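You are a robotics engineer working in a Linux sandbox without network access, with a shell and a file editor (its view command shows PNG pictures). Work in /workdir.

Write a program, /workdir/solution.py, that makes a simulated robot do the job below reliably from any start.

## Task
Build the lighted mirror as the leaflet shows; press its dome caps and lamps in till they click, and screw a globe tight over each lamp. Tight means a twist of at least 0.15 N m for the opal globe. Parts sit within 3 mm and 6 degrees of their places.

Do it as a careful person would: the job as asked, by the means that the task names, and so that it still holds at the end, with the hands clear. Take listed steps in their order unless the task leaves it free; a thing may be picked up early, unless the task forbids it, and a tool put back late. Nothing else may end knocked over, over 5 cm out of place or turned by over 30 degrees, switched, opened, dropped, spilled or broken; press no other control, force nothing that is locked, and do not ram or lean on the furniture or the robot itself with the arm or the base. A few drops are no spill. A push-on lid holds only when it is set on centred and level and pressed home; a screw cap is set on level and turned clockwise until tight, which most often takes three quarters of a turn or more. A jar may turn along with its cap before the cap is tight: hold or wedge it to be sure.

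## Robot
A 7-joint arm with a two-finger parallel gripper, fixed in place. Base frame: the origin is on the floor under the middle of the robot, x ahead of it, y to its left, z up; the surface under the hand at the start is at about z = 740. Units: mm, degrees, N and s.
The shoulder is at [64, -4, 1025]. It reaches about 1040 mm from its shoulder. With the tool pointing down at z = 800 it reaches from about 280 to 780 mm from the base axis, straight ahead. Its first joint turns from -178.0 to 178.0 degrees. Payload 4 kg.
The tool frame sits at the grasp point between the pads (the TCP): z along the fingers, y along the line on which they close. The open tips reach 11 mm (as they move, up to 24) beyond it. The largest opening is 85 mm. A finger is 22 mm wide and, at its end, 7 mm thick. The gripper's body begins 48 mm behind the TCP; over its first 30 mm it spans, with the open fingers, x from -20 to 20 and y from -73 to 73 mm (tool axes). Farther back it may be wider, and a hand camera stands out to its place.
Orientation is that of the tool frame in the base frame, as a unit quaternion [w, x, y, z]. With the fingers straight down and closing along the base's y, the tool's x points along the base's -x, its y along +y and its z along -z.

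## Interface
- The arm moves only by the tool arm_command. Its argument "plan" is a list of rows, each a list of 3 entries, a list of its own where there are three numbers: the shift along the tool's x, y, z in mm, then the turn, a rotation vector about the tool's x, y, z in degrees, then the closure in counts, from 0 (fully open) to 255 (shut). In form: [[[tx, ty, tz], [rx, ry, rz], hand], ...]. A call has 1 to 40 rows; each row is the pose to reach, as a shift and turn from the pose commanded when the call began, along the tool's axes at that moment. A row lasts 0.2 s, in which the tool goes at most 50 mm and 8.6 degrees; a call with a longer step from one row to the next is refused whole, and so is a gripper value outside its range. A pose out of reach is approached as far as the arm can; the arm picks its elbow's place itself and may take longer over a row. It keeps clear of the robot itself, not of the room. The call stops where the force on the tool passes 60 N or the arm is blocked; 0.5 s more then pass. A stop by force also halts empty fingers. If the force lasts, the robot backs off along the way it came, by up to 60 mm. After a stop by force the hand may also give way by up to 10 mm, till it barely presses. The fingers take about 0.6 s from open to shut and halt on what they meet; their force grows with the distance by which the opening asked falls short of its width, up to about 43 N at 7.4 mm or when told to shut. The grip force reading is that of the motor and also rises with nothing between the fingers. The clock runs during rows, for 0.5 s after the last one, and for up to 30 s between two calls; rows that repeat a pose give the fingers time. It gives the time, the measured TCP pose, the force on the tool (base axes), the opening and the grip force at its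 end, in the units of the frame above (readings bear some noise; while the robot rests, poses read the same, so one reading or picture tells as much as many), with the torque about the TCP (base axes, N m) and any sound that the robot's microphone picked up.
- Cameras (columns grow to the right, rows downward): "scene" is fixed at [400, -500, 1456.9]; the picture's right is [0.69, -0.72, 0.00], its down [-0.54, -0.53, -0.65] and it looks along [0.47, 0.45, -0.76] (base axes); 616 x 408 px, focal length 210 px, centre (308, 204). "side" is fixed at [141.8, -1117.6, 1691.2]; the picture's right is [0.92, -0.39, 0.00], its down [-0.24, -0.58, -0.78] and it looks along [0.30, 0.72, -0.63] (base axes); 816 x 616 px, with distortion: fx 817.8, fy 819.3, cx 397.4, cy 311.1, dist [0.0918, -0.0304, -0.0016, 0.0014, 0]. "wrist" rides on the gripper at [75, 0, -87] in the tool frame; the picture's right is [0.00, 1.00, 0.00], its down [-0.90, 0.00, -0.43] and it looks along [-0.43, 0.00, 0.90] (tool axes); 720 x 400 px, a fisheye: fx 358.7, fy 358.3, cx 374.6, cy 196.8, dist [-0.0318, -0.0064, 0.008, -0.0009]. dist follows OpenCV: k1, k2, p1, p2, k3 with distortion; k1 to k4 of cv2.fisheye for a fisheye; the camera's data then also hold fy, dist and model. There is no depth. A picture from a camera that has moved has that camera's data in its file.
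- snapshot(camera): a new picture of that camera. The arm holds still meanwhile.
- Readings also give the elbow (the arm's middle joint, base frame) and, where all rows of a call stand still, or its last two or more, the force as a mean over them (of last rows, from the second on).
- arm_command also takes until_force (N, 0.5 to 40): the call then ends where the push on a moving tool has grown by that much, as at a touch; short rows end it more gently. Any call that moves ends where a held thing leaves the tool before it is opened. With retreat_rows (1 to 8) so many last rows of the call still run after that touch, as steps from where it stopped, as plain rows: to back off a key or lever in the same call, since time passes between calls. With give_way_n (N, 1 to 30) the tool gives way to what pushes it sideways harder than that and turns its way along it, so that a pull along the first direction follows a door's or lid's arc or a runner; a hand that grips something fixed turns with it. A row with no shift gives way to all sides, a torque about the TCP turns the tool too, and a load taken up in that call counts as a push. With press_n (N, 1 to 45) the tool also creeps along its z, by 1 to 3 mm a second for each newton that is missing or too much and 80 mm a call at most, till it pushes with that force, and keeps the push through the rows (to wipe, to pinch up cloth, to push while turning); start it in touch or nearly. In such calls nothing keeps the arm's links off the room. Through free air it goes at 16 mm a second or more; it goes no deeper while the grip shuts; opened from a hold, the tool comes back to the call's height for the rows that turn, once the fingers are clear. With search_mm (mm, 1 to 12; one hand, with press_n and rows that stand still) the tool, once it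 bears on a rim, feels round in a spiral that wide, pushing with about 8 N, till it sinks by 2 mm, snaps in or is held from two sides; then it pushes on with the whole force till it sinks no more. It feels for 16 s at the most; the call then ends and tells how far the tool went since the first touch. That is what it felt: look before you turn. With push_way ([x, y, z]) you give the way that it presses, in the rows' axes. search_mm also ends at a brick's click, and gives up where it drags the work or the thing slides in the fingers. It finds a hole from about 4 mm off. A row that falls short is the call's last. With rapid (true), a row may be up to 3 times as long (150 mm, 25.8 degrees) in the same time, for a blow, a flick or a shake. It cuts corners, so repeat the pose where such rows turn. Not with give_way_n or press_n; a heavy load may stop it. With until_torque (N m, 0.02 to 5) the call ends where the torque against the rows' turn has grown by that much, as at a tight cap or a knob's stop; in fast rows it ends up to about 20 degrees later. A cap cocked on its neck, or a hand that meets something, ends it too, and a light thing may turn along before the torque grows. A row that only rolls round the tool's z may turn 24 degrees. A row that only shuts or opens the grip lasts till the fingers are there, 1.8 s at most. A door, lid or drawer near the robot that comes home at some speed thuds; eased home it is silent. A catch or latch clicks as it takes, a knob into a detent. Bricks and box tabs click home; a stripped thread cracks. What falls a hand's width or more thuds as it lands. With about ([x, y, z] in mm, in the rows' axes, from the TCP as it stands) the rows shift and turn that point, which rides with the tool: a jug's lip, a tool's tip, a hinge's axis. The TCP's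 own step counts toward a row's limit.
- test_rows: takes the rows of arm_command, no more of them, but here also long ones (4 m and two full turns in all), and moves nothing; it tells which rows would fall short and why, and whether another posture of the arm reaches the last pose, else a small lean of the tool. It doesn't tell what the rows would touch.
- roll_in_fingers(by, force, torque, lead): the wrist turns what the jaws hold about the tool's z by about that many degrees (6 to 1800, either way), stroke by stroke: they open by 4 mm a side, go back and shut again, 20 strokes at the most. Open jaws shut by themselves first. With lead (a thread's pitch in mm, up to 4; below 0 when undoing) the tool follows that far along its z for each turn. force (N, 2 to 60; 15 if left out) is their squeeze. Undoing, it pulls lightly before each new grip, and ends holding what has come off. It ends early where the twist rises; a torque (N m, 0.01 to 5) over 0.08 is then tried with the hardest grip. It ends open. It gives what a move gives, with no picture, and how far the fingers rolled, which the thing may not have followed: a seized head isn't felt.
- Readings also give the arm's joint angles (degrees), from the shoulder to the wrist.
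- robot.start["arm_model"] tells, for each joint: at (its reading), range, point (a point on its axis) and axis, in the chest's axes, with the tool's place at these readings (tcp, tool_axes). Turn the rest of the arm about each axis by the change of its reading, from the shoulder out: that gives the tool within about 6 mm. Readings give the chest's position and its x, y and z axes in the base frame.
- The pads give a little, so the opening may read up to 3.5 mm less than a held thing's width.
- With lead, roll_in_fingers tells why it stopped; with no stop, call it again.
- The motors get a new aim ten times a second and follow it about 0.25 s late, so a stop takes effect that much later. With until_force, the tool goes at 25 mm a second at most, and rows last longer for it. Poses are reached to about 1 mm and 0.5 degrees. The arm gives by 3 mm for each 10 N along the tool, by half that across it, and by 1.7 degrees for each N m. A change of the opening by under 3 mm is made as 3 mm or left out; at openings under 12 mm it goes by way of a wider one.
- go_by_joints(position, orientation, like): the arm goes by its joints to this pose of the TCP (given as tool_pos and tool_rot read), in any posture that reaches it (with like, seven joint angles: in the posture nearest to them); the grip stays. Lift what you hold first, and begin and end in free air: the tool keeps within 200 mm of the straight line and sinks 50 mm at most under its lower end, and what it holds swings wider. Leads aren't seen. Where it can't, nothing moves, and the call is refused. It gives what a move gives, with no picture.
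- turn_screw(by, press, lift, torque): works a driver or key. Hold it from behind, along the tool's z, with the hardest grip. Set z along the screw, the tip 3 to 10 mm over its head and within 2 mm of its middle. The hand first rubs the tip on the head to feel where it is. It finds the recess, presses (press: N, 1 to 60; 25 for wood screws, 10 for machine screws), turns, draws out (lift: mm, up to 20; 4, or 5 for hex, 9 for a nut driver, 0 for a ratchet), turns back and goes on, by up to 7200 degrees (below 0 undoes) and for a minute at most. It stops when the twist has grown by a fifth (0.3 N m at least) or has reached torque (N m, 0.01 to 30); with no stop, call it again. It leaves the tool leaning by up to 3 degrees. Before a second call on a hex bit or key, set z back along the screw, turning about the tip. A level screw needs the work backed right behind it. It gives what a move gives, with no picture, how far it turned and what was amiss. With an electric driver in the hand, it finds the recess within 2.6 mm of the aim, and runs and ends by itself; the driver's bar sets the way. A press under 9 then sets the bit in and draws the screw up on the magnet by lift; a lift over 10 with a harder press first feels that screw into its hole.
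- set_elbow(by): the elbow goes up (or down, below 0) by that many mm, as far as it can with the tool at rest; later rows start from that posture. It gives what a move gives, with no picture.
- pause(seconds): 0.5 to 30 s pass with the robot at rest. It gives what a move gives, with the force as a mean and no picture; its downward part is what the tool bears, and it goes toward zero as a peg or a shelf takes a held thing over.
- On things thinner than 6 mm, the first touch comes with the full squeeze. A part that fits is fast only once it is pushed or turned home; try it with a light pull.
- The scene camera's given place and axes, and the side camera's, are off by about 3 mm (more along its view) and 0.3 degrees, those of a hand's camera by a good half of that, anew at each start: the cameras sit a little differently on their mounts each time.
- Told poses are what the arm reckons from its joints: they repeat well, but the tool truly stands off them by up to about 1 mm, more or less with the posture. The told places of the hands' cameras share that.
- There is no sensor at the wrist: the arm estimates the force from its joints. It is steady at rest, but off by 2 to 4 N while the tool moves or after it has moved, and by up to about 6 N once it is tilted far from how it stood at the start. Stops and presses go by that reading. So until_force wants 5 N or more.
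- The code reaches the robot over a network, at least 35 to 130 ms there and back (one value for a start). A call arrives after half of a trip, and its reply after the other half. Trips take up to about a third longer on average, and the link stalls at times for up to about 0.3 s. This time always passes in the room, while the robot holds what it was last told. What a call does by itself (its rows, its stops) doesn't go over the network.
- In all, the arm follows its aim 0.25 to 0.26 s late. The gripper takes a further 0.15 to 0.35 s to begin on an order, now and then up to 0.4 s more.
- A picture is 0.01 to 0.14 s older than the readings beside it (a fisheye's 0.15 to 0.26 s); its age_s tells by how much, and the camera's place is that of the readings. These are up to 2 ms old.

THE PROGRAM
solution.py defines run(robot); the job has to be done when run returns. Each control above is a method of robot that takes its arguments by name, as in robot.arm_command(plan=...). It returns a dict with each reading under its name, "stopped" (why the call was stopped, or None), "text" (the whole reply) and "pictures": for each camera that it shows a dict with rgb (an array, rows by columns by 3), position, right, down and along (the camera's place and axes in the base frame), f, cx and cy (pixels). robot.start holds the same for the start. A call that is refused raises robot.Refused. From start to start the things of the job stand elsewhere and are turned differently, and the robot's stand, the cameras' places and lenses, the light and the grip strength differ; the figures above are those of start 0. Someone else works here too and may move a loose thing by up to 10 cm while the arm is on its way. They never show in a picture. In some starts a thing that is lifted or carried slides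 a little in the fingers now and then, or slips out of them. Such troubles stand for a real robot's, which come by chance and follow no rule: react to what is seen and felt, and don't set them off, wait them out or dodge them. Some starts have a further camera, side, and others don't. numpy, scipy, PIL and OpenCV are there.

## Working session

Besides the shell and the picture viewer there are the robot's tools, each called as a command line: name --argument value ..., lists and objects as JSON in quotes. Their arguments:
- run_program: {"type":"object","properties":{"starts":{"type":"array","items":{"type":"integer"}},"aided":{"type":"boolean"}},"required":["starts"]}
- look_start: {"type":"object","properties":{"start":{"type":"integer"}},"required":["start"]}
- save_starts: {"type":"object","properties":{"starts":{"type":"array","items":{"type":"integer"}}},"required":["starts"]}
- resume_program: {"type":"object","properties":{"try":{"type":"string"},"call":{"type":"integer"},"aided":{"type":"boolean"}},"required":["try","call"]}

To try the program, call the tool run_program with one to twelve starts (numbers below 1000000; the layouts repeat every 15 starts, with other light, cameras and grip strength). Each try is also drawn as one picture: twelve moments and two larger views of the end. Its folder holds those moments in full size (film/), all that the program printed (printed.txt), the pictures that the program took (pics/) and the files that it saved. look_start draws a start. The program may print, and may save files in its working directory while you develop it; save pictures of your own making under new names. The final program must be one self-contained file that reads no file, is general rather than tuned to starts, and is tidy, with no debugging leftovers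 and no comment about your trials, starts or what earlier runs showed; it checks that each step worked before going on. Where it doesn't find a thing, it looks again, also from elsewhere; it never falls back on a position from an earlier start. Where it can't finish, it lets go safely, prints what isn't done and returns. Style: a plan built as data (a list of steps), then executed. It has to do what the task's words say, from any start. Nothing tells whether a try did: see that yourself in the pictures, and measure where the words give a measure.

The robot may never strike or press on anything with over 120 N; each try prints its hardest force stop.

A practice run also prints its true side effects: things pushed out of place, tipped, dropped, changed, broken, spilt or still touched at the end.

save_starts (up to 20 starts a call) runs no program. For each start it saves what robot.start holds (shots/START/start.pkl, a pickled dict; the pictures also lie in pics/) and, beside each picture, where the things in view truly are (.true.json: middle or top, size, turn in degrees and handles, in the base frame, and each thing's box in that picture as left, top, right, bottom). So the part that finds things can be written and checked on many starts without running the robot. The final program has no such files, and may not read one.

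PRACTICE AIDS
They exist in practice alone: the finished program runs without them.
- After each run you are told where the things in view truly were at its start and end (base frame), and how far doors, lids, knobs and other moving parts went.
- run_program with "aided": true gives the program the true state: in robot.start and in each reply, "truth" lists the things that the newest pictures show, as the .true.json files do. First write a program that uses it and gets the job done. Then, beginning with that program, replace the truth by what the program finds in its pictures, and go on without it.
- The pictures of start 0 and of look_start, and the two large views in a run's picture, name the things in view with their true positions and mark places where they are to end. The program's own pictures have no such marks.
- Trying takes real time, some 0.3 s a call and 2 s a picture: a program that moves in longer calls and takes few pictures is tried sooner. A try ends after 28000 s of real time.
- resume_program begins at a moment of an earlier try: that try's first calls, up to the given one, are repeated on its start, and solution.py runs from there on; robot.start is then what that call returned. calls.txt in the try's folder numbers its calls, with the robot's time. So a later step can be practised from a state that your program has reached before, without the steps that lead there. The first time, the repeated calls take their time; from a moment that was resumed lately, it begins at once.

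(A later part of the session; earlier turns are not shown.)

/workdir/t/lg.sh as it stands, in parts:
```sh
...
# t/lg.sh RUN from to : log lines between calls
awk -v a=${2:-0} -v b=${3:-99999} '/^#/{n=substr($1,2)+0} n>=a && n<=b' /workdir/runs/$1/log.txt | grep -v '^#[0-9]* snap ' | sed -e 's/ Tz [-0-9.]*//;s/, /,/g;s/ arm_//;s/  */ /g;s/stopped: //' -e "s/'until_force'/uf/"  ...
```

run_program --starts '[46,47,52,56,58,60,63,65,66,68,72]' --aided true

```text
start 46: the program ran to its end; ended at 1916 s after 1146 calls; force stops 0; side effects: none; picture: runs/023_start46/film.png
truly, at the start (base frame, mm): mirror frame middle [596.0, -106.0, 757.0], turned -90.0 degrees; mirror pane middle [595.0, -370.0, 767.0], turned -90.0 degrees; dome cap middle [586.0, -556.0, 747.0], turned -80.0 degrees; dome cap middle [473.0, -544.0, 747.0], turned -86.0 degrees; dome cap middle [387.0, -255.0, 747.0], turned 41.0 degrees; dome cap middle [802.0, -364.0, 747.0], turned -17.0 degrees; capsule lamp middle [680.0, 217.0, 755.0], turned -54.0 degrees; capsule lamp middle [736.0, 104.0, 747.0], turned -92.0 degrees; capsule lamp middle [492.0, 322.0, 747.0], turned -151.0 degrees; capsule lamp middle [471.0, 193.0, 747.0], turned 127.0 degrees; capsule lamp middle [622.0, 334.0, 747.0], turned -24.0 degrees; capsule lamp middle [476.0, 285.0, 751.0], turned -180.0 degrees; opal globe middle [605.0, 264.0, 771.0], turned -90.0 degrees; opal globe middle [605.0, 190.0, 771.0], turned -90.0 degrees; opal globe middle [693.0, 92.0, 771.0], turned 177.0 degrees; opal globe middle [697.0, 303.0, 771.0], turned -157.0 degrees
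truly, at the end (base frame, mm): mirror frame middle [595.0, -106.0, 757.0], turned -90.0 degrees; mirror pane middle [594.0, -107.0, 773.0], turned -90.0 degrees; dome cap middle [515.0, -46.0, 773.0], turned 66.0 degrees; dome cap middle [675.0, -166.0, 773.0], turned -132.0 degrees; dome cap middle [675.0, -46.0, 773.0], turned 172.0 degrees; dome cap middle [515.0, -166.0, 773.0], turned -77.0 degrees; capsule lamp middle [595.0, 8.0, 782.0], turned 90.0 degrees; capsule lamp middle [513.0, 8.0, 782.0], turned 88.0 degrees; capsule lamp middle [512.0, -220.0, 782.0], turned 91.0 degrees; capsule lamp middle [594.0, -220.0, 782.0], turned 88.0 degrees; capsule lamp middle [676.0, -220.0, 782.0], turned 89.0 degrees; capsule lamp middle [677.0, 8.0, 782.0], turned -92.0 degrees; opal globe middle [676.0, -220.0, 789.0], turned 59.0 degrees; opal globe middle [677.0, 8.0, 789.0], turned -106.0 degrees; opal globe middle [594.0, -220.0, 789.0], turned -117.0 degrees; opal globe middle [595.0, 8.0, 789.0], turned -49.0 degrees
Trouble: drop.
Trouble: drop.
Trouble: drop.
Trouble: drop.
Trouble: what the hand held has slipped out.
Trouble: drop.
Trouble: drop.
The mirror is built.

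start 47: the program ran to its end; ended at 2598 s after 1471 calls; force stops 0; side effects: none; picture: runs/023_start47/film.png
truly, at the start (base frame, mm): mirror frame middle [600.0, -5.0, 757.0], turned -90.0 degrees; mirror pane middle [595.0, -270.0, 767.0], turned -90.0 degrees; dome cap middle [619.0, -394.0, 755.0], turned 91.0 degrees; dome cap middle [419.0, -257.0, 747.0], turned 88.0 degrees; dome cap middle [601.0, -480.0, 747.0], turned -155.0 degrees; dome cap middle [409.0, -197.0, 747.0], turned -45.0 degrees; capsule lamp middle [429.0, 212.0, 747.0], turned 36.0 degrees; capsule lamp middle [519.0, 165.0, 751.0], turned -72.0 degrees; capsule lamp middle [472.0, 305.0, 747.0], turned 105.0 degrees; capsule lamp middle [628.0, 452.0, 747.0], turned 149.0 degrees; capsule lamp middle [440.0, 261.0, 747.0], turned -161.0 degrees; capsule lamp middle [672.0, 327.0, 755.0], turned -121.0 degrees; opal globe middle [605.0, 364.0, 771.0], turned -90.0 degrees; opal globe middle [605.0, 290.0, 771.0], turned -90.0 degrees; opal globe middle [532.0, 472.0, 763.0], turned 95.0 degrees; opal globe middle [356.0, 277.0, 763.0], turned 146.0 degrees
truly, at the end (base frame, mm): mirror frame middle [598.0, -6.0, 757.0], turned -91.0 degrees; mirror pane middle [598.0, -7.0, 773.0], turned -91.0 degrees; dome cap middle [677.0, -67.0, 773.0], turned -59.0 degrees; dome cap middle [517.0, -65.0, 773.0], turned -50.0 degrees; dome cap middle [519.0, 55.0, 773.0], turned 9.0 degrees; dome cap middle [679.0, 53.0, 773.0], turned 79.0 degrees; capsule lamp middle [518.0, 109.0, 782.0], turned 89.0 degrees; capsule lamp middle [600.0, 108.0, 782.0], turned 92.0 degrees; capsule lamp middle [514.0, -119.0, 782.0], turned 93.0 degrees; capsule lamp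 middle [596.0, -120.0, 782.0], turned -91.0 degrees; capsule lamp middle [678.0, -121.0, 782.0], turned -91.0 degrees; capsule lamp middle [682.0, 107.0, 782.0], turned 89.0 degrees; opal globe middle [596.0, -120.0, 789.0], turned -26.0 degrees; opal globe middle [678.0, -121.0, 789.0], turned 37.0 degrees; opal globe middle [514.0, -119.0, 789.0], turned 127.0 degrees; opal globe middle [682.0, 107.0, 789.0], turned 22.0 degrees
Trouble: the arm stopped in row 6: the held thing left the tool; the commanded pose is now the measured one.
Trouble: drop.
Trouble: drop.
Trouble: the hand has slid off the place.
Trouble: the arm stopped in row 5: the held thing left the tool; the commanded pose is now the measured one.
Trouble: the dome cap is not where it was.
Trouble: the hand has slid off the place.
Trouble: drop.
Trouble: drop.
Trouble: drop.
Trouble: drop.
Trouble: what the hand held has slipped out.
The mirror is built.

start 52: the program ran to its end; ended at 2104 s after 1240 calls; force stops 0; side effects: none; picture: runs/023_start52/film.png
truly, at the start (base frame, mm): mirror frame middle [569.0, -104.0, 757.0], turned -90.0 degrees; mirror pane middle [609.0, -372.0, 767.0], turned -89.0 degrees; dome cap middle [467.0, -372.0, 747.0], turned 13.0 degrees; dome cap middle [612.0, -475.0, 755.0], turned 128.0 degrees; dome cap middle [443.0, -564.0, 747.0], turned -26.0 degrees; dome cap middle [738.0, -450.0, 747.0], turned 159.0 degrees; capsule lamp middle [691.0, 220.0, 755.0], turned 180.0 degrees; capsule lamp middle [443.0, 183.0, 747.0], turned -129.0 degrees; capsule lamp middle [755.0, 233.0, 747.0], turned -97.0 degrees; capsule lamp middle [501.0, 341.0, 747.0], turned 46.0 degrees; capsule lamp middle [756.0, 164.0, 747.0], turned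 151.0 degrees; capsule lamp middle [653.0, 209.0, 755.0], turned 22.0 degrees; opal globe middle [605.0, 264.0, 771.0], turned -90.0 degrees; opal globe middle [605.0, 190.0, 771.0], turned -90.0 degrees; opal globe middle [347.0, 156.0, 763.0], turned 77.0 degrees; opal globe middle [699.0, 296.0, 771.0], turned -173.0 degrees
truly, at the end (base frame, mm): mirror frame middle [568.0, -103.0, 757.0], turned -90.0 degrees; mirror pane middle [568.0, -102.0, 773.0], turned -90.0 degrees; dome cap middle [488.0, -162.0, 773.0], turned 6.0 degrees; dome cap middle [648.0, -164.0, 773.0], turned -145.0 degrees; dome cap middle [649.0, -43.0, 774.0], turned 57.0 degrees; dome cap middle [489.0, -42.0, 773.0], turned 97.0 degrees; capsule lamp middle [487.0, 12.0, 782.0], turned 89.0 degrees; capsule lamp middle [650.0, -218.0, 782.0], turned -91.0 degrees; capsule lamp middle [568.0, -217.0, 782.0], turned 88.0 degrees; capsule lamp middle [486.0, -216.0, 782.0], turned 90.0 degrees; capsule lamp middle [651.0, 10.0, 782.0], turned -91.0 degrees; capsule lamp middle [569.0, 11.0, 782.0], turned 89.0 degrees; opal globe middle [650.0, -218.0, 789.0], turned 58.0 degrees; opal globe middle [651.0, 10.0, 789.0], turned 19.0 degrees; opal globe middle [569.0, 11.0, 789.0], turned -66.0 degrees; opal globe middle [486.0, -216.0, 789.0], turned -124.0 degrees
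Trouble: the dome cap is not where it was.
Trouble: drop.
Trouble: drop.
Trouble: drop.
Trouble: what the hand held has slipped out.
Trouble: drop.
Trouble: drop.
The mirror is built.

start 56: the program ran to its end; ended at 1751 s after 1007 calls; force stops 0; side effects: none; picture: runs/023_start56/film.png
truly, at the start (base frame, mm): mirror frame middle [569.0, 41.0, 757.0], turned -88.0 degrees; mirror pane middle [595.0, -220.0, 767.0], turned -90.0 degrees; dome cap middle [727.0, -137.0, 747.0], turned -135.0 degrees; dome cap middle [578.0, -395.0, 747.0], turned -145.0 degrees; dome cap middle [405.0, -160.0, 747.0], turned -139.0 degrees; dome cap middle [821.0, -280.0, 747.0], turned -57.0 degrees; capsule lamp middle [656.0, 228.0, 755.0], turned 47.0 degrees; capsule lamp middle [597.0, 229.0, 755.0], turned -142.0 degrees; capsule lamp middle [477.0, 466.0, 747.0], turned 119.0 degrees; capsule lamp middle [586.0, 290.0, 755.0], turned 88.0 degrees; capsule lamp middle [460.0, 393.0, 747.0], turned 66.0 degrees; capsule lamp middle [725.0, 232.0, 747.0], turned -9.0 degrees; opal globe middle [605.0, 414.0, 771.0], turned -90.0 degrees; opal globe middle [605.0, 340.0, 771.0], turned -90.0 degrees; opal globe middle [844.0, 328.0, 763.0], turned -154.0 degrees; opal globe middle [531.0, 521.0, 763.0], turned -108.0 degrees
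truly, at the end (base frame, mm): mirror frame middle [567.0, 42.0, 757.0], turned -88.0 degrees; mirror pane middle [567.0, 41.0, 773.0], turned -88.0 degrees; dome cap middle [485.0, 100.0, 773.0], turned 20.0 degrees; dome cap middle [649.0, -16.0, 773.0], turned 170.0 degrees; dome cap middle [645.0, 104.0, 773.0], turned -41.0 degrees; dome cap middle [489.0, -20.0, 773.0], turned -114.0 degrees; capsule lamp middle [646.0, 158.0, 782.0], turned 90.0 degrees; capsule lamp middle [652.0, -70.0, 782.0], turned -88.0 degrees; capsule lamp middle [488.0, -74.0, 782.0], turned 91.0 degrees; capsule lamp middle [564.0, 156.0, 782.0], turned 91.0 degrees; capsule lamp middle [570.0, -72.0, 782.0], turned 90.0 degrees; capsule lamp middle [482.0, 153.0, 782.0], turned -85.0 degrees; opal globe middle [564.0, 156.0, 789.0], turned -120.0 degrees; opal globe middle [570.0, -72.0, 789.0], turned -10.0 degrees; opal globe middle [488.0, -74.0, 789.0], turned 123.0 degrees; opal globe middle [482.0, 153.0, 789.0], turned 34.0 degrees
Trouble: drop.
Trouble: drop.
Trouble: drop.
Trouble: drop.
Trouble: drop.
The mirror is built.

start 58: the program ran to its end; ended at 2314 s after 1384 calls; force stops 0; side effects: none; picture: runs/023_start58/film.png
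truly, at the start (base frame, mm): mirror frame middle [564.0, -111.0, 757.0], turned -91.0 degrees; mirror pane middle [601.0, -381.0, 767.0], turned -90.0 degrees; dome cap middle [372.0, -413.0, 747.0], turned 22.0 degrees; dome cap middle [633.0, -501.0, 755.0], turned -6.0 degrees; dome cap middle [494.0, -485.0, 755.0], turned 56.0 degrees; dome cap middle [458.0, -411.0, 747.0], turned 0.0 degrees; capsule lamp middle [836.0, 169.0, 747.0], turned -24.0 degrees; capsule lamp middle [676.0, 288.0, 755.0], turned -137.0 degrees; capsule lamp middle [765.0, 293.0, 747.0], turned -153.0 degrees; capsule lamp middle [458.0, 175.0, 747.0], turned -95.0 degrees; capsule lamp middle [673.0, 46.0, 747.0], turned 98.0 degrees; capsule lamp middle [496.0, 173.0, 755.0], turned 16.0 degrees; opal globe middle [605.0, 264.0, 771.0], turned -90.0 degrees; opal globe middle [605.0, 190.0, 771.0], turned -90.0 degrees; opal globe middle [682.0, 141.0, 771.0], turned -81.0 degrees; opal globe middle [585.0, 355.0, 763.0], turned -78.0 degrees
truly, at the end (base frame, mm): mirror frame middle [564.0, -111.0, 757.0], turned -92.0 degrees; mirror pane middle [564.0, -111.0, 773.0], turned -92.0 degrees; dome cap middle [642.0, -174.0, 773.0], turned -69.0 degrees; dome cap middle [482.0, -169.0, 773.0], turned 81.0 degrees; dome cap middle [485.0, -49.0, 773.0], turned 143.0 degrees; dome cap middle [646.0, -54.0, 774.0], turned 89.0 degrees; capsule lamp middle [567.0, 3.0, 782.0], turned 88.0 degrees; capsule lamp middle [642.0, -228.0, 782.0], turned -92.0 degrees; capsule lamp middle [485.0, 5.0, 782.0], turned -92.0 degrees; capsule lamp middle [560.0, -225.0, 782.0], turned 91.0 degrees; capsule lamp middle [478.0, -223.0, 782.0], turned -90.0 degrees; capsule lamp middle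 [649.0, 0.0, 782.0], turned -92.0 degrees; opal globe middle [649.0, 0.0, 789.0], turned 17.0 degrees; opal globe middle [642.0, -228.0, 789.0], turned 55.0 degrees; opal globe middle [478.0, -223.0, 789.0], turned -166.0 degrees; opal globe middle [567.0, 3.0, 789.0], turned 29.0 degrees
Trouble: drop.
Trouble: drop.
Trouble: the capsule lamp is not where it was.
Trouble: drop.
Trouble: drop.
Trouble: drop.
Trouble: the globe does not go over the lamp.
Trouble: drop.
The mirror is built.

start 60: the program ran to its end; ended at 1901 s after 1122 calls; force stops 0; side effects: none; picture: runs/023_start60/film.png
truly, at the start (base frame, mm): mirror frame middle [619.0, -105.0, 757.0], turned -90.0 degrees; mirror pane middle [595.0, -370.0, 767.0], turned -90.0 degrees; dome cap middle [686.0, -543.0, 747.0], turned -87.0 degrees; dome cap middle [765.0, -417.0, 747.0], turned 152.0 degrees; dome cap middle [421.0, -501.0, 747.0], turned -66.0 degrees; dome cap middle [820.0, -344.0, 747.0], turned -104.0 degrees; capsule lamp middle [766.0, 193.0, 747.0], turned 166.0 degrees; capsule lamp middle [622.0, 338.0, 747.0], turned 171.0 degrees; capsule lamp middle [692.0, 329.0, 747.0], turned -45.0 degrees; capsule lamp middle [451.0, -26.0, 747.0], turned 151.0 degrees; capsule lamp middle [757.0, 244.0, 747.0], turned -69.0 degrees; capsule lamp middle [497.0, 313.0, 755.0], turned -33.0 degrees; opal globe middle [612.0, 272.0, 771.0], turned -90.0 degrees; opal globe middle [613.0, 198.0, 771.0], turned -90.0 degrees; opal globe middle [437.0, 80.0, 763.0], turned 170.0 degrees; opal globe middle [583.0, 119.0, 771.0], turned -146.0 degrees
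truly, at the end (base frame, mm): mirror frame middle [617.0, -105.0, 757.0], turned -91.0 degrees; mirror pane middle [618.0, -104.0, 773.0], turned -91.0 degrees; dome cap middle [538.0, -44.0, 773.0], turned 92.0 degrees; dome cap middle [696.0, -166.0, 773.0], turned 167.0 degrees; dome cap middle [698.0, -46.0, 774.0], turned -19.0 degrees; dome cap middle [536.0, -164.0, 773.0], turned -165.0 degrees; capsule lamp middle [616.0, -219.0, 782.0], turned -91.0 degrees; capsule lamp middle [700.0, 8.0, 782.0], turned 89.0 degrees; capsule lamp middle [618.0, 9.0, 782.0], turned -91.0 degrees; capsule lamp middle [698.0, -220.0, 782.0], turned -89.0 degrees; capsule lamp middle [534.0, -218.0, 782.0], turned 88.0 degrees; capsule lamp middle [536.0, 10.0, 782.0], turned -92.0 degrees; opal globe middle [618.0, 9.0, 789.0], turned -69.0 degrees; opal globe middle [616.0, -219.0, 789.0], turned 58.0 degrees; opal globe middle [534.0, -218.0, 789.0], turned -7.0 degrees; opal globe middle [700.0, 8.0, 789.0], turned -37.0 degrees
Trouble: drop.
Trouble: drop.
Trouble: drop.
Trouble: the capsule lamp is not where it was.
Trouble: drop.
Trouble: drop.
The mirror is built.

start 63: the program ran to its end; ended at 2356 s after 1327 calls; force stops 0; side effects: none; picture: runs/023_start63/film.png
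truly, at the start (base frame, mm): mirror frame middle [649.0, -152.0, 757.0], turned -85.0 degrees; mirror pane middle [662.0, -422.0, 767.0], turned -92.0 degrees; dome cap middle [747.0, -525.0, 755.0], turned -27.0 degrees; dome cap middle [452.0, -560.0, 747.0], turned 123.0 degrees; dome cap middle [428.0, -295.0, 747.0], turned 71.0 degrees; dome cap middle [548.0, -607.0, 747.0], turned 96.0 degrees; capsule lamp middle [729.0, 188.0, 755.0], turned -88.0 degrees; capsule lamp middle [474.0, 219.0, 747.0], turned -115.0 degrees; capsule lamp middle [548.0, 290.0, 747.0], turned -61.0 degrees; capsule lamp middle [500.0, 109.0, 747.0], turned -141.0 degrees; capsule lamp middle [547.0, 175.0, 755.0], turned -79.0 degrees; capsule lamp middle [510.0, 220.0, 747.0], turned 106.0 degrees; opal globe middle [655.0, 214.0, 771.0], turned -90.0 degrees; opal globe middle [655.0, 140.0, 771.0], turned -90.0 degrees; opal globe middle [387.0, 81.0, 763.0], turned 45.0 degrees; opal globe middle [375.0, -10.0, 763.0], turned -92.0 degrees
truly, at the end (base frame, mm): mirror frame middle [648.0, -152.0, 757.0], turned -86.0 degrees; mirror pane middle [647.0, -151.0, 773.0], turned -86.0 degrees; dome cap middle [573.0, -218.0, 773.0], turned 57.0 degrees; dome cap middle [564.0, -98.0, 773.0], turned -54.0 degrees; dome cap middle [724.0, -86.0, 773.0], turned 64.0 degrees; dome cap middle [732.0, -206.0, 773.0], turned 132.0 degrees; capsule lamp middle [575.0, -272.0, 782.0], turned -85.0 degrees; capsule lamp middle [640.0, -38.0, 782.0], turned -84.0 degrees; capsule lamp middle [738.0, -260.0, 782.0], turned 95.0 degrees; capsule lamp middle [657.0, -266.0, 782.0], turned 94.0 degrees; capsule lamp middle [558.0, -44.0, 782.0], turned 96.0 degrees; capsule lamp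 middle [722.0, -32.0, 782.0], turned -86.0 degrees; opal globe middle [640.0, -38.0, 789.0], turned 25.0 degrees; opal globe middle [722.0, -32.0, 789.0], turned 96.0 degrees; opal globe middle [657.0, -266.0, 789.0], turned -39.0 degrees; opal globe middle [558.0, -44.0, 789.0], turned 142.0 degrees
Trouble: drop.
Trouble: the dome cap is not where it was.
Trouble: drop.
Trouble: drop.
Trouble: it found no way there; nothing moved.
Trouble: the arm stopped in row 11: the held thing left the tool; the commanded pose is now the measured one.
Trouble: what the hand held has slipped out.
Trouble: what the hand held has slipped out.
Trouble: drop.
Trouble: drop.
The mirror is built.

start 65: the program ran to its end; ended at 1944 s after 1113 calls; force stops 0; side effects: none; picture: runs/023_start65/film.png
truly, at the start (base frame, mm): mirror frame middle [433.0, -444.0, 757.0], turned -134.0 degrees; mirror pane middle [230.0, -612.0, 767.0], turned -135.0 degrees; dome cap middle [120.0, -495.0, 747.0], turned 119.0 degrees; dome cap middle [346.0, -757.0, 747.0], turned 107.0 degrees; dome cap middle [67.0, -675.0, 747.0], turned 2.0 degrees; dome cap middle [-19.0, -594.0, 747.0], turned 109.0 degrees; capsule lamp middle [490.0, -179.0, 751.0], turned 109.0 degrees; capsule lamp middle [780.0, -312.0, 747.0], turned 153.0 degrees; capsule lamp middle [655.0, -330.0, 755.0], turned -20.0 degrees; capsule lamp middle [523.0, -138.0, 747.0], turned 64.0 degrees; capsule lamp middle [484.0, -274.0, 747.0], turned -136.0 degrees; capsule lamp middle [594.0, -53.0, 747.0], turned 92.0 degrees; opal globe middle [685.0, -170.0, 771.0], turned -135.0 degrees; opal globe middle [633.0, -223.0, 771.0], turned -135.0 degrees; opal globe middle [596.0, -299.0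, 771.0], turned -64.0 degrees; opal globe middle [866.0, -118.0, 761.0], turned -73.0 degrees
truly, at the end (base frame, mm): mirror frame middle [430.0, -441.0, 757.0], turned -134.0 degrees; mirror pane middle [430.0, -441.0, 773.0], turned -134.0 degrees; dome cap middle [445.0, -539.0, 773.0], turned -119.0 degrees; dome cap middle [331.0, -428.0, 773.0], turned 152.0 degrees; dome cap middle [415.0, -342.0, 773.0], turned -72.0 degrees; dome cap middle [529.0, -454.0, 773.0], turned -126.0 degrees; capsule lamp middle [350.0, -522.0, 782.0], turned 45.0 degrees; capsule lamp middle [568.0, -416.0, 782.0], turned -135.0 degrees; capsule lamp middle [292.0, -465.0, 782.0], turned -135.0 degrees; capsule lamp middle [510.0, -359.0, 782.0], turned -135.0 degrees; capsule lamp middle [451.0, -302.0, 782.0], turned 43.0 degrees; capsule lamp middle [409.0, -580.0, 782.0], turned 45.0 degrees; opal globe middle [568.0, -416.0, 789.0], turned 19.0 degrees; opal globe middle [292.0, -465.0, 789.0], turned -85.0 degrees; opal globe middle [451.0, -302.0, 789.0], turned -122.0 degrees; opal globe middle [409.0, -580.0, 789.0], turned 50.0 degrees
Trouble: drop.
Trouble: drop.
Trouble: drop.
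Trouble: the opal globe is not where it was.
Trouble: drop.
Trouble: drop.
The mirror is built.

start 66: the program ran to its end; ended at 2432 s after 1455 calls; force stops 0; side effects: none; picture: runs/023_start66/film.png
truly, at the start (base frame, mm): mirror frame middle [595.0, -60.0, 757.0], turned -92.0 degrees; mirror pane middle [595.0, -320.0, 767.0], turned -90.0 degrees; dome cap middle [438.0, -353.0, 747.0], turned 148.0 degrees; dome cap middle [612.0, -423.0, 755.0], turned -104.0 degrees; dome cap middle [547.0, -490.0, 747.0], turned 116.0 degrees; dome cap middle [711.0, -493.0, 747.0], turned 74.0 degrees; capsule lamp middle [442.0, 284.0, 747.0], turned -5.0 degrees; capsule lamp middle [538.0, 116.0, 751.0], turned -90.0 degrees; capsule lamp middle [537.0, 389.0, 747.0], turned 7.0 degrees; capsule lamp middle [463.0, 155.0, 747.0], turned -50.0 degrees; capsule lamp middle [692.0, 373.0, 747.0], turned -133.0 degrees; capsule lamp middle [500.0, 302.0, 755.0], turned 5.0 degrees; opal globe middle [605.0, 314.0, 771.0], turned -90.0 degrees; opal globe middle [605.0, 240.0, 771.0], turned -90.0 degrees; opal globe middle [375.0, 79.0, 763.0], turned 59.0 degrees; opal globe middle [595.0, 433.0, 763.0], turned 101.0 degrees
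truly, at the end (base frame, mm): mirror frame middle [591.0, -58.0, 757.0], turned -92.0 degrees; mirror pane middle [592.0, -59.0, 773.0], turned -92.0 degrees; dome cap middle [674.0, -2.0, 773.0], turned 147.0 degrees; dome cap middle [669.0, -122.0, 773.0], turned 96.0 degrees; dome cap middle [514.0, 5.0, 773.0], turned -109.0 degrees; dome cap middle [509.0, -115.0, 773.0], turned 162.0 degrees; capsule lamp middle [586.0, -172.0, 782.0], turned 86.0 degrees; capsule lamp middle [596.0, 56.0, 782.0], turned -94.0 degrees; capsule lamp middle [678.0, 52.0, 782.0], turned -93.0 degrees; capsule lamp middle [668.0, -176.0, 782.0], turned 87.0 degrees; capsule lamp middle [504.0, -169.0, 782.0], turned 88.0 degrees; capsule lamp middle [514.0, 59.0, 782.0], turned 87.0 degrees; opal globe middle [668.0, -176.0, 789.0], turned -43.0 degrees; opal globe middle [678.0, 52.0, 789.0], turned 9.0 degrees; opal globe middle [504.0, -169.0, 789.0], turned 150.0 degrees; opal globe middle [596.0, 56.0, 789.0], turned -135.0 degrees
Trouble: the pane does not go onto the pins.
Trouble: drop.
Trouble: the arm stopped in row 14: the held thing left the tool; the commanded pose is now the measured one.
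Trouble: drop.
Trouble: drop.
Trouble: the capsule lamp did not click.
Trouble: drop.
Trouble: drop.
Trouble: what the hand held has slipped out.
Trouble: what the hand held has slipped out.
Trouble: what the hand held has slipped out.
Trouble: the globe does not go over the lamp.
The mirror is built.

start 68: the program ran to its end; ended at 1724 s after 998 calls; force stops 0; side effects: none; picture: runs/023_start68/film.png
truly, at the start (base frame, mm): mirror frame middle [600.0, 45.0, 757.0], turned -90.0 degrees; mirror pane middle [596.0, -224.0, 767.0], turned -90.0 degrees; dome cap middle [403.0, -234.0, 747.0], turned 171.0 degrees; dome cap middle [421.0, -118.0, 747.0], turned 40.0 degrees; dome cap middle [502.0, -352.0, 755.0], turned 108.0 degrees; dome cap middle [394.0, -395.0, 747.0], turned -156.0 degrees; capsule lamp middle [473.0, 240.0, 747.0], turned 70.0 degrees; capsule lamp middle [614.0, 524.0, 747.0], turned -179.0 degrees; capsule lamp middle [676.0, 237.0, 755.0], turned 118.0 degrees; capsule lamp middle [466.0, 287.0, 747.0], turned 134.0 degrees; capsule lamp middle [488.0, 386.0, 755.0], turned -47.0 degrees; capsule lamp middle [433.0, 453.0, 747.0], turned 69.0 degrees; opal globe middle [605.0, 414.0, 771.0], turned -90.0 degrees; opal globe middle [605.0, 340.0, 771.0], turned -90.0 degrees; opal globe middle [708.0, 329.0, 771.0], turned -7.0 degrees; opal globe middle [774.0, 409.0, 763.0], turned -136.0 degrees
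truly, at the end (base frame, mm): mirror frame middle [600.0, 45.0, 757.0], turned -90.0 degrees; mirror pane middle [601.0, 45.0, 773.0], turned -90.0 degrees; dome cap middle [520.0, 104.0, 773.0], turned -18.0 degrees; dome cap middle [521.0, -16.0, 773.0], turned 130.0 degrees; dome cap middle [680.0, 105.0, 773.0], turned 119.0 degrees; dome cap middle [681.0, -15.0, 773.0], turned -156.0 degrees; capsule lamp middle [600.0, 159.0, 782.0], turned -91.0 degrees; capsule lamp middle [601.0, -69.0, 782.0], turned 89.0 degrees; capsule lamp middle [682.0, 159.0, 782.0], turned -91.0 degrees; capsule lamp middle [518.0, 158.0, 782.0], turned 89.0 degrees; capsule lamp middle [519.0, -70.0, 782.0], turned 88.0 degrees; capsule lamp middle [683.0, -69.0, 782.0], turned 88.0 degrees; opal globe middle [601.0, -69.0, 789.0], turned -127.0 degrees; opal globe middle [683.0, -69.0, 789.0], turned 90.0 degrees; opal globe middle [519.0, -70.0, 789.0], turned 102.0 degrees; opal globe middle [518.0, 158.0, 789.0], turned -70.0 degrees
Trouble: drop.
Trouble: drop.
Trouble: drop.
Trouble: drop.
The mirror is built.

start 72: the program ran to its end; ended at 2129 s after 1202 calls; force stops 0; side effects: none; picture: runs/023_start72/film.png
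truly, at the start (base frame, mm): mirror frame middle [600.0, 45.0, 757.0], turned -90.0 degrees; mirror pane middle [595.0, -220.0, 767.0], turned -90.0 degrees; dome cap middle [421.0, -210.0, 747.0], turned 144.0 degrees; dome cap middle [644.0, -420.0, 747.0], turned 21.0 degrees; dome cap middle [503.0, -448.0, 747.0], turned 33.0 degrees; dome cap middle [674.0, -381.0, 747.0], turned 42.0 degrees; capsule lamp middle [498.0, 299.0, 755.0], turned 60.0 degrees; capsule lamp middle [690.0, 430.0, 755.0], turned -63.0 degrees; capsule lamp middle [739.0, 328.0, 747.0], turned 69.0 degrees; capsule lamp middle [447.0, 305.0, 747.0], turned 92.0 degrees; capsule lamp middle [456.0, 410.0, 747.0], turned -134.0 degrees; capsule lamp middle [453.0, 122.0, 747.0], turned 126.0 degrees; opal globe middle [605.0, 414.0, 771.0], turned -90.0 degrees; opal globe middle [605.0, 340.0, 771.0], turned -90.0 degrees; opal globe middle [600.0, 240.0, 771.0], turned 52.0 degrees; opal globe middle [362.0, 190.0, 763.0], turned -163.0 degrees
truly, at the end (base frame, mm): mirror frame middle [600.0, 45.0, 757.0], turned -90.0 degrees; mirror pane middle [599.0, 45.0, 773.0], turned -90.0 degrees; dome cap middle [679.0, 105.0, 773.0], turned 164.0 degrees; dome cap middle [520.0, -16.0, 773.0], turned 159.0 degrees; dome cap middle [680.0, -15.0, 773.0], turned -12.0 degrees; dome cap middle [519.0, 104.0, 773.0], turned -134.0 degrees; capsule lamp middle [517.0, 158.0, 782.0], turned 90.0 degrees; capsule lamp middle [599.0, 159.0, 782.0], turned -90.0 degrees; capsule lamp middle [683.0, -69.0, 782.0], turned 90.0 degrees; capsule lamp middle [519.0, -70.0, 782.0], turned 90.0 degrees; capsule lamp middle [681.0, 159.0, 782.0], turned 90.0 degrees; capsule lamp middle [601.0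, -69.0, 782.0], turned -90.0 degrees; opal globe middle [599.0, 159.0, 789.0], turned 45.0 degrees; opal globe middle [681.0, 159.0, 789.0], turned 7.0 degrees; opal globe middle [517.0, 158.0, 789.0], turned 151.0 degrees; opal globe middle [601.0, -69.0, 789.0], turned 3.0 degrees
Trouble: drop.
Trouble: drop.
Trouble: drop.
Trouble: the capsule lamp did not click.
Trouble: what the hand held has slipped out.
Trouble: what the hand held has slipped out.
Trouble: drop.
The mirror is built.
```

```bash
cd /workdir; f(){ sed -e 's/ Tz [-0-9.]*//;s/, /,/g;s/ arm_//;s/  */ /g;s/stops so far.*61 N//;s/ j \[[-0-9,]*\]//;s/^[0-9]*[-:]//' -e "s/'until_force'/uf/" | cut -c1-150; }; for r in 52 58 60; do echo "--- $r"; grep -B5 "pushed home" runs/023_start$r/log.txt | f; done; for r in runs/023_*; do echo $r $(grep -c "heard: snap" $r/log.txt) pushed $(grep -c "pushed home" $r/log.txt) $(grep -o "heard: [a-z]*" $r/log.txt | grep -v snap | tr '\n' ' ') $(tail -1 $r/log.txt | grep -o " r[0-9]*"); done
```

```text
--- 52
#161 16 {uf: 7.0} t 267.1 r558 [651.3,-41.7,805.2] F [-2.1,1.0,1.7] w 0.0 heard: snap stopped in row 15: TOUCH
= lowered 1.2 [ 0.3 -0. ]
#162 29 {uf: np.float64(34.3)} t 271.5 r565 [651.1,-41.3,805.2] F [-3.6,1.0,4.1] w 0.0 stopped in row 19: TOUCH
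= lowered -0.0 [0.1 0.3]
#163 5 t 273.1 r567 [650.7,-42.0,844.5] F [-0.4,0.8,-1.1] w 0.0
= pushed home dome cap [80. 60. 34.] tilt 0.0 like 1.00 dTRUE [1. 2.3 0. ] tilt 0 yaw 57.0
-
#360 16 {uf: 7.0} t 572.5 r1010 [652.7,-216.5,823.4] F [0.2,-0.7,1.5] w 0.0 stopped in row 15: TOUCH
= lowered 1.7 [ 0.5 -0.4]
#361 29 {uf: np.float64(34.5)} t 577.7 r1019 [655.7,-217.3,822.1] F [-0.8,0.5,2.9] w 0.0 heard: snap stopped in row 23: TOUCH
= lowered -1.3 [ 3.6 -1.2]
#362 5 t 579.2 r1021 [655.1,-216.7,861.6] F [-0.6,0.0,-0.4] w 0.0
= pushed home capsule lamp [ 82. -114. 46.] tilt 0.0 like 0.96 dTRUE [1.2 1.9 3. ] tilt 0 yaw -90.0
--- 58
#106 16 {uf: 7.0} t 184.1 r394 [644.7,-52.5,804.4] F [-1.1,-0.2,-0.4] w 0.0 heard: snap stopped in row 16: TOUCH
= lowered 0.4 [0.5 0.1]
#107 29 {uf: np.float64(36.0)} t 188.5 r403 [644.4,-52.5,804.4] F [-2.2,0.2,4.0] w 0.0 stopped in row 19: TOUCH
= lowered -0.0 [0.2 0.1]
#108 5 t 190.1 r406 [645.1,-52.5,843.4] F [-1.9,0.3,-0.5] w 0.0
= pushed home dome cap [80. 60. 34.] tilt 0.0 like 0.98 dTRUE [-0.8 0.4 0. ] tilt 0 yaw 90.0
--- 60
#108 16 {uf: 7.0} t 181.4 r468 [700.8,-43.9,805.1] F [-0.6,1.5,2.2] w 0.0 heard: snap stopped in row 16: TOUCH
= lowered 1.1 [0.9 0.2]
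#109 29 {uf: np.float64(33.8)} t 185.9 r474 [701.3,-44.7,805.0] F [-2.0,2.1,4.4] w 0.0 stopped in row 19: TOUCH
= lowered -0.1 [ 1.4 -0.6]
#110 5 t 187.4 r476 [700.7,-43.9,844.2] F [0.7,0.2,0.0] w 0.0
= pushed home dome cap [80. 60. 34.] tilt 0.0 like 1.00 dTRUE [0.9 0.9 0. ] tilt 0 yaw -19.0
runs/023_start46 10 pushed 1 r3364
runs/023_start47 10 pushed 1 r4448
runs/023_start52 10 pushed 2 r3718
runs/023_start56 10 pushed 1 r3152
runs/023_start58 10 pushed 1 r3940
runs/023_start60 10 pushed 1 r3329
runs/023_start63 10 pushed 1 r4011
runs/023_start65 10 pushed 1 r3559
runs/023_start66 10 pushed 3 r4086
runs/023_start68 10 pushed 2 r3052
runs/023_start72 10 pushed 1 r3682
```

View /workdir/runs/023_start66/film.png

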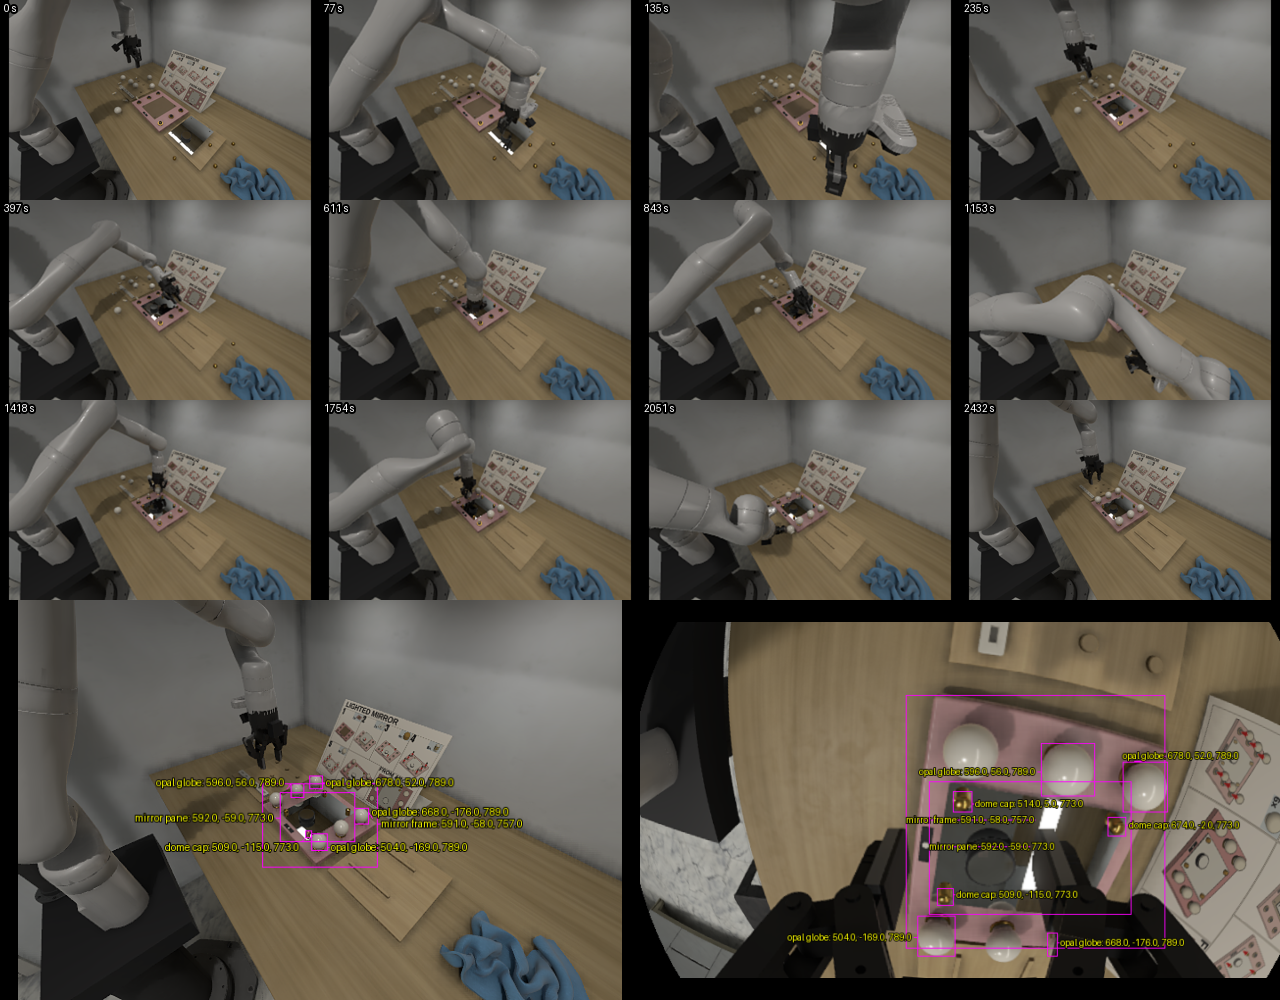

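```bash
cd /workdir && cp -r src src_023; f(){ sed -e 's/ Tz [-0-9.]*//;s/, /,/g;s/ arm_//;s/  */ /g;s/stops so far.*61 N//;s/ j \[[-0-9,]*\]//;s/^[0-9]*[-:]//' -e "s/'until_force'/uf/" | cut -c1-170; }; grep -B14 "pane does not go" runs/023_start66/log.txt | grep -v snap | f;  for r in 46 47 52 63 66 72; do echo "--- $r"; grep -B11 "has slipped out" runs/023_start$r/log.txt | grep 'inspected\|truth-hold\|present\|TROUBLE\|grasp\| arm_ 1 ' | f ; done
```

```text
#37 12 {uf: 7.0} t 81.2 r211 [553.5,-320.7,783.8] F [1.5,-0.1,1.9] w 66.0
= lowered -0.2 [ 0.1 -0.1]
#38 1 t 82.5 r213 [553.5,-320.6,784.1] F [1.4,0.9,3.8] w 49.7
#39 6 t 84.3 r216 [552.9,-320.4,813.9] F [1.4,0.0,-1.2] w 49.7
#41 13 t 87.7 r222 [554.6,-60.0,820.2] F [0.6,0.5,-0.6] w 48.8
= truth-hold in tool axes [-0.6 -1.4 7.4] tilt 1 (mine 0.3) yaw -92.0 (mine -2.3)
= pane fit 0.87 [ 4.87 -0.17 2.37] [-1.59 -0.29 -0.12] dTRUE [ 3.4 -0.9 -1.2] tilt 1 yaw -92.0
#43 4 t 89.2 r228 [551.2,-60.1,808.6] F [3.8,-1.0,1.8] w 48.8
#44 16 {uf: 7.0} t 91.9 r234 [551.9,-60.5,796.8] F [5.2,1.5,0.0] w 48.8 stopped in row 10: TOUCH
= lowered 9.2 [ 2.4 -0.4]
#45 10 {'press_n': 10,'search_mm': 3} t 109.0 r278 [552.8,-57.2,794.7] F [4.6,-7.8,8.0] w 48.8 the tool went since the first touch: [1.1,3.1,-2.0]
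#46 9 {uf: 7.0} t 110.2 r282 [552.6,-57.2,794.8] F [2.2,-0.7,-0.5] w 48.8 stopped in row 3: TOUCH
= lowered 7.2 [3.1 2.9]
!!! TROUBLE the pane does not go onto the pins
--- 46
= inspected capsule lamp [140.5 211.1 7.3] tilt 90.9 like 0.92 dTRUE [-0.1 1. 0.3] tilt 90 yaw -92.0
= grasp 12.16 at [143.5 211.2 26. ] head 16 pitch 14 open 50 hold [-7.6 -0.71 17.34] alpha 107.8 skew -70.0 roll -1.5 False
#589 1 t 911.1 r1601 [739.3,105.1,766.1] F [0.5,0.9,0.2] w 21.1
!!! TROUBLE what the hand held has slipped out
--- 47
= inspected opal globe [-75. 476.7 24.5] tilt 0.0 like 1.00 dTRUE [ 0.4 -0. 1.5] tilt 0 yaw 95.0
= grasp 0.14 at [-75. 476.7 33.4] head 150 pitch 0 open 61 hold [-0. 0. 8.86] alpha 0.0 skew 0.0 roll 30.0 True
#1299 1 t 2276.5 r3986 [532.9,472.1,773.3] F [0.4,1.1,1.8] w 31.9
!!! TROUBLE what the hand held has slipped out
--- 52
= inspected capsule lamp [181.1 169.5 7.1] tilt 90.3 like 0.96 dTRUE [0.1 1.9 0.1] tilt 90 yaw 13.0
= grasp 12.53 at [168.9 169.6 26. ] head -5 pitch 14 open 51 hold [ 6.84 -1.22 21.3 ] alpha -75.8 skew -70.0 roll 36.4 False
#594 1 t 940.4 r1608 [738.2,64.7,767.1] F [-1.6,0.7,3.1] w 25.8
!!! TROUBLE what the hand held has slipped out
--- 63
= inspected capsule lamp [-78.4 334.3 15.1] tilt 89.8 like 0.88 dTRUE [0.3 1.2 0.1] tilt 90 yaw -28.0
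= grasp 13.62 at [-85.9 334.7 33.1] head -10 pitch -7 open 42 hold [ 9.7 -0.93 16.87] alpha -96.4 skew -80.0 roll 0.2 False
#713 1 t 1213.1 r2123 [539.1,175.6,773.6] F [-0.9,-1.5,0.8] w 25.1
!!! TROUBLE what the hand held has slipped out
= inspected capsule lamp [-74. 329.9 15.1] tilt 90.0 like 0.84 dTRUE [-0.1 1.2 0.1] tilt 90 yaw 16.0
= grasp 12.28 at [-83.1 330.1 31.9] head -7 pitch 0 open 50 hold [ 9. -0.88 16.79] alpha -90.1 skew -70.0 roll 10.9 False
#764 1 t 1280.5 r2231 [540.4,171.8,772.0] F [-0.1,0.0,-0.6] w 25.7
!!! TROUBLE what the hand held has slipped out
--- 66
= inspected opal globe [-143.8 -118.5 24.5] tilt 0.0 like 0.89 dTRUE [-61.3 -2.1 -24.5] tilt 0 yaw 150.0
= grasp 0.00 at [-143.8 -118.5 33.4] head 2 pitch 0 open 61 hold [0. 0. 8.86] alpha 0.0 skew 0.0 roll 0.0 True
#1157 1 t 1998.0 r3464 [442.9,-170.5,773.4] F [0.5,0.8,2.6] w 48.1
!!! TROUBLE what the hand held has slipped out
= inspected opal globe [-143.7 -114.9 24.5] tilt 0.0 like 0.90 dTRUE [-60.7 2.2 -24.5] tilt 0 yaw 150.0
= grasp 0.12 at [-143.7 -114.9 33.4] head 2 pitch 0 open 61 hold [0. 0. 8.86] alpha 0.0 skew 0.0 roll 0.0 True
#1211 1 t 2064.8 r3567 [444.6,-166.0,773.4] F [0.0,-0.4,2.8] w 48.1
!!! TROUBLE what the hand held has slipped out
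= inspected opal globe [-149. -111. 24.5] tilt 0.0 like 0.91 dTRUE [-66.9 5.9 -24.5] tilt 0 yaw 150.0
= grasp 0.18 at [-149. -111. 33.4] head 17 pitch 0 open 60 hold [0. 0. 8.88] alpha -0.0 skew 0.0 roll -15.0 True
#1265 1 t 2128.3 r3663 [436.4,-162.4,773.3] F [0.5,1.2,2.3] w 48.1
!!! TROUBLE what the hand held has slipped out
--- 72
= inspected capsule lamp [-100. 251.4 15.3] tilt 90.8 like 0.96 dTRUE [-0.9 -2. 0.3] tilt 90 yaw 60.0
= grasp 13.02 at [-107.2 253.3 33.2] head -9 pitch -7 open 37 hold [ 9.69 0.7 16.82] alpha -99.8 skew 70.0 roll 0.9 False
#627 1 t 1063.3 r1851 [490.2,298.6,773.2] F [0.3,-0.3,1.6] w 25.5
!!! TROUBLE what the hand held has slipped out
= inspected capsule lamp [-100. 255.2 15.1] tilt 90.2 like 0.96 dTRUE [-1. -1.4 0.1] tilt 90 yaw -31.0
= grasp 13.61 at [-108.7 257.8 31.9] head -12 pitch 0 open 50 hold [ 9. 0.83 16.78] alpha -90.6 skew 70.0 roll -7.6 False
#723 1 t 1207.4 r2088 [489.2,302.1,772.0] F [0.3,1.3,1.2] w 25.1
!!! TROUBLE what the hand held has slipped out
```

```bash
cd /workdir && f(){ sed -e 's/ Tz [-0-9.]*//;s/, /,/g;s/ arm_//;s/  */ /g;s/stops so far.*61 N//;s/^[0-9]*[-:]//' -e "s/'until_force'/uf/" | cut -c1-170; }; grep -B24 "slid off" runs/023_start47/log.txt | grep 'inspected\|truth-hold\|present\|TROUBLE\|grasp\|lowered\|search' | f; grep -B14 -A12 "REFUSED" runs/023_start63/log.txt | grep -v snap | f;  for r in 58 66; do grep -B26 "does not go over" runs/023_start$r/log.txt | grep 'inspected\|truth-hold\|present\|lowered\|TROUBLE' | f ; done
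```

```text
= inspected dome cap [ 53.2 -121.2 29. ] tilt 0.0 like 0.82 dTRUE [-1.1 -0.9 -1. ] tilt 90 yaw 0.0
= grasp 0.63 at [ 48.7 -121.2 48.4] head 0 pitch 0 open 33 hold [ 4.5 0. 19.44] alpha 0.0 skew 0.0 roll 0.0 True
= lowered 0.5 [-0.5 0.1]
= truth-hold in tool axes [ 1.7 -0.1 -1.4] tilt 90 (mine 0.1) yaw -2.0 (mine -0.1)
= truth-hold in tool axes [ 1.1 0.6 -1.4] tilt 90 (mine 0.1) yaw -2.0 (mine -0.1)
= present (80,-60) at [ 75.1 -60.1 53.2] head 0 pitch 0
= lowered 6.5 [-0.2 0.3]
#241 10 {'press_n': 10,'search_mm': 3} t 405.4 r776 [682.9,-61.0,792.0] F [1.5,-0.5,0.6] w 14.1 j [-9,56,-7,65,7,58,1] the tool went since the first touch: [8.7,4.4,-7.4]
!!! TROUBLE the hand has slid off the place
= inspected dome cap [ 49. -161.8 7.8] tilt 0.0 like 0.91 dTRUE [ 1. 0.1 -0.2] tilt 90 yaw -76.0
= grasp 1.96 at [ 49. -165.9 30.3] head -90 pitch 14 open 33 hold [-9.79 0. 20.7 ] alpha 15.0 skew 0.0 roll -90.0 True
= lowered -0.4 [-0.3 0.2]
= truth-hold in tool axes [ 2.8 -0. 1. ] tilt 91 (mine 0.3) yaw -85.0 (mine 0.0)
= truth-hold in tool axes [2.3 0.4 0.4] tilt 91 (mine 0.1) yaw 64.0 (mine 149.8)
= present (-80,-60) at [-77.9 -56.8 55.9] head 59 pitch 14
= lowered 7.6 [0.5 0.5]
#408 10 {'press_n': 10,'search_mm': 3} t 694.5 r1313 [525.9,-55.1,796.1] F [0.9,-1.3,0.8] w 14.1 j [-50,54,-56,105,45,40,35] the tool went since the first touch: [3.3,6.1
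!!! TROUBLE the hand has slid off the place
= refine capsule lamp [54.6 59.1 33.7] tilt 85.0 like 0.78 dTRUE [-0.6 -0.2 0.7] tilt 90 yaw 138.0 moved [0.3 0. 0. ]
#469 3 t 790.2 r1471 [685.5,-102.7,821.9] F [0.0,1.4,-1.0] w 31.9 j [-28,53,2,86,114,-51,-56]
#470 12 {uf: 7.0} t 793.3 r1474 [685.6,-102.6,791.6] F [-0.3,0.9,-0.3] w 31.9 j [-28,56,1,86,112,-49,-52]
= lowered -0.1 [0.1 0.2]
#471 1 t 794.9 r1476 [685.6,-102.7,791.6] F [-0.2,0.9,-0.3] w 13.9 j [-28,56,1,86,112,-49,-52]
#472 5 t 796.5 r1478 [685.5,-102.2,836.9] F [1.0,1.0,-0.9] w 13.9 j [-27,51,3,86,115,-52,-58]
= truth-hold in tool axes [-0.6 0. 0.6] tilt 90 (mine 85.1) yaw 137.0 (mine 132.9)
= refine capsule lamp [53.8 58.9 79. ] tilt 85.1 like 0.65 dTRUE [-1.4 -1.5 1. ] tilt 90 yaw 137.0 moved [-0.7 -0.7 0.1]
= held hold [-0.26 -0. 25.07] alpha -40.0 skew 0.0 roll 54.1
!!! #474 test would fall short: row 9,10,11,12,13 (row 9: joint 7 at its end (1 is at the shoulder); short by 6.0 mm and 18.0 degrees; another posture of the arm reaches 
#475 4 t 798.5 r1483 [685.4,-102.9,890.4] F [1.6,1.6,-2.9] w 13.9 j [-27,46,4,85,118,-55,-64]
#477 7 t 800.6 r1486 [494.2,-71.1,999.7] F [0.7,1.2,-1.7] w 13.9 j [-33,18,8,114,123,-62,-59]
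REFUSED go_by_joints it found no way there; nothing moved
#478 5 t 802.4 r1490 [493.8,-71.8,1039.6] F [2.1,-1.1,-2.6] w 13.9 j [-32,14,8,110,127,-66,-66]
= rest 4.85 at [-259.5 -162.4 24. ] head 26 pitch 49
#480 12 t 805.9 r1495 [400.2,-331.8,793.6] F [1.1,1.7,-2.4] w 13.9 j [-65,53,13,102,113,-67,-24]
#481 16 {uf: 7.0} t 809.2 r1500 [400.1,-332.0,764.7] F [2.5,-0.8,2.1] w 13.9 j [-66,57,12,102,112,-66,-21] stopped in row 13: TOUCH
= lowered 0.7 [ 0. -0.5]
#482 3 t 810.4 r1502 [400.1,-331.9,764.7] F [2.4,-0.8,2.0] w 13.9 j [-66,57,12,102,111,-66,-21]
#483 1 t 811.4 r1503 [400.0,-332.1,764.8] F [1.8,-1.0,2.2] w 28.5 j [-66,57,12,101,112,-66,-21]
#484 6 t 813.2 r1505 [400.1,-331.3,815.5] F [0.8,1.5,-1.2] w 28.5 j [-65,51,13,102,115,-69,-26]
#485 4 t 814.9 r1506 [400.3,-331.0,890.1] F [0.4,1.3,-2.0] w 85.2 j [-63,42,15,102,119,-74,-35]
#487 5 t 816.7 r1508 [374.9,-307.0,999.8] F [1.7,0.0,0.1] w 85.2 j [-63,28,18,102,125,-82,-45]
#488 go_b 0 t 828.8 r1518 [375.4,-307.0,999.7] F [-1.6,1.0,-1.3] w 85.2 j [-53,14,-11,100,4,56,-3]
#490 19 t 833.4 r1522 [412.5,333.4,1021.3] F [0.0,-0.5,1.5] w 85.2 j [15,28,-45,83,22,72,-19]
= inspected opal globe [-152.7 -242.1 24.5] tilt 0.0 like 0.99 dTRUE [-105.7 -131.6 -19.5] tilt 151 yaw 12.0
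= lowered -0.1 [-0.2 -0.4]
= present (-82,-114) at [ -82. -114.4 58.9] head 89 pitch 0
= lowered 24.9 [ 1.4 -0.4]
!!! TROUBLE the globe does not go over the lamp
= inspected opal globe [-147. -106.9 24.5] tilt 0.0 like 0.89 dTRUE [-63.7 9.6 -24.5] tilt 0 yaw 150.0
= lowered 0.5 [-0.3 -0.1]
= present (-82,114) at [-80.8 109.8 60. ] head 105 pitch 0
= lowered 24.7 [0.7 0.3]
!!! TROUBLE the globe does not go over the lamp
```

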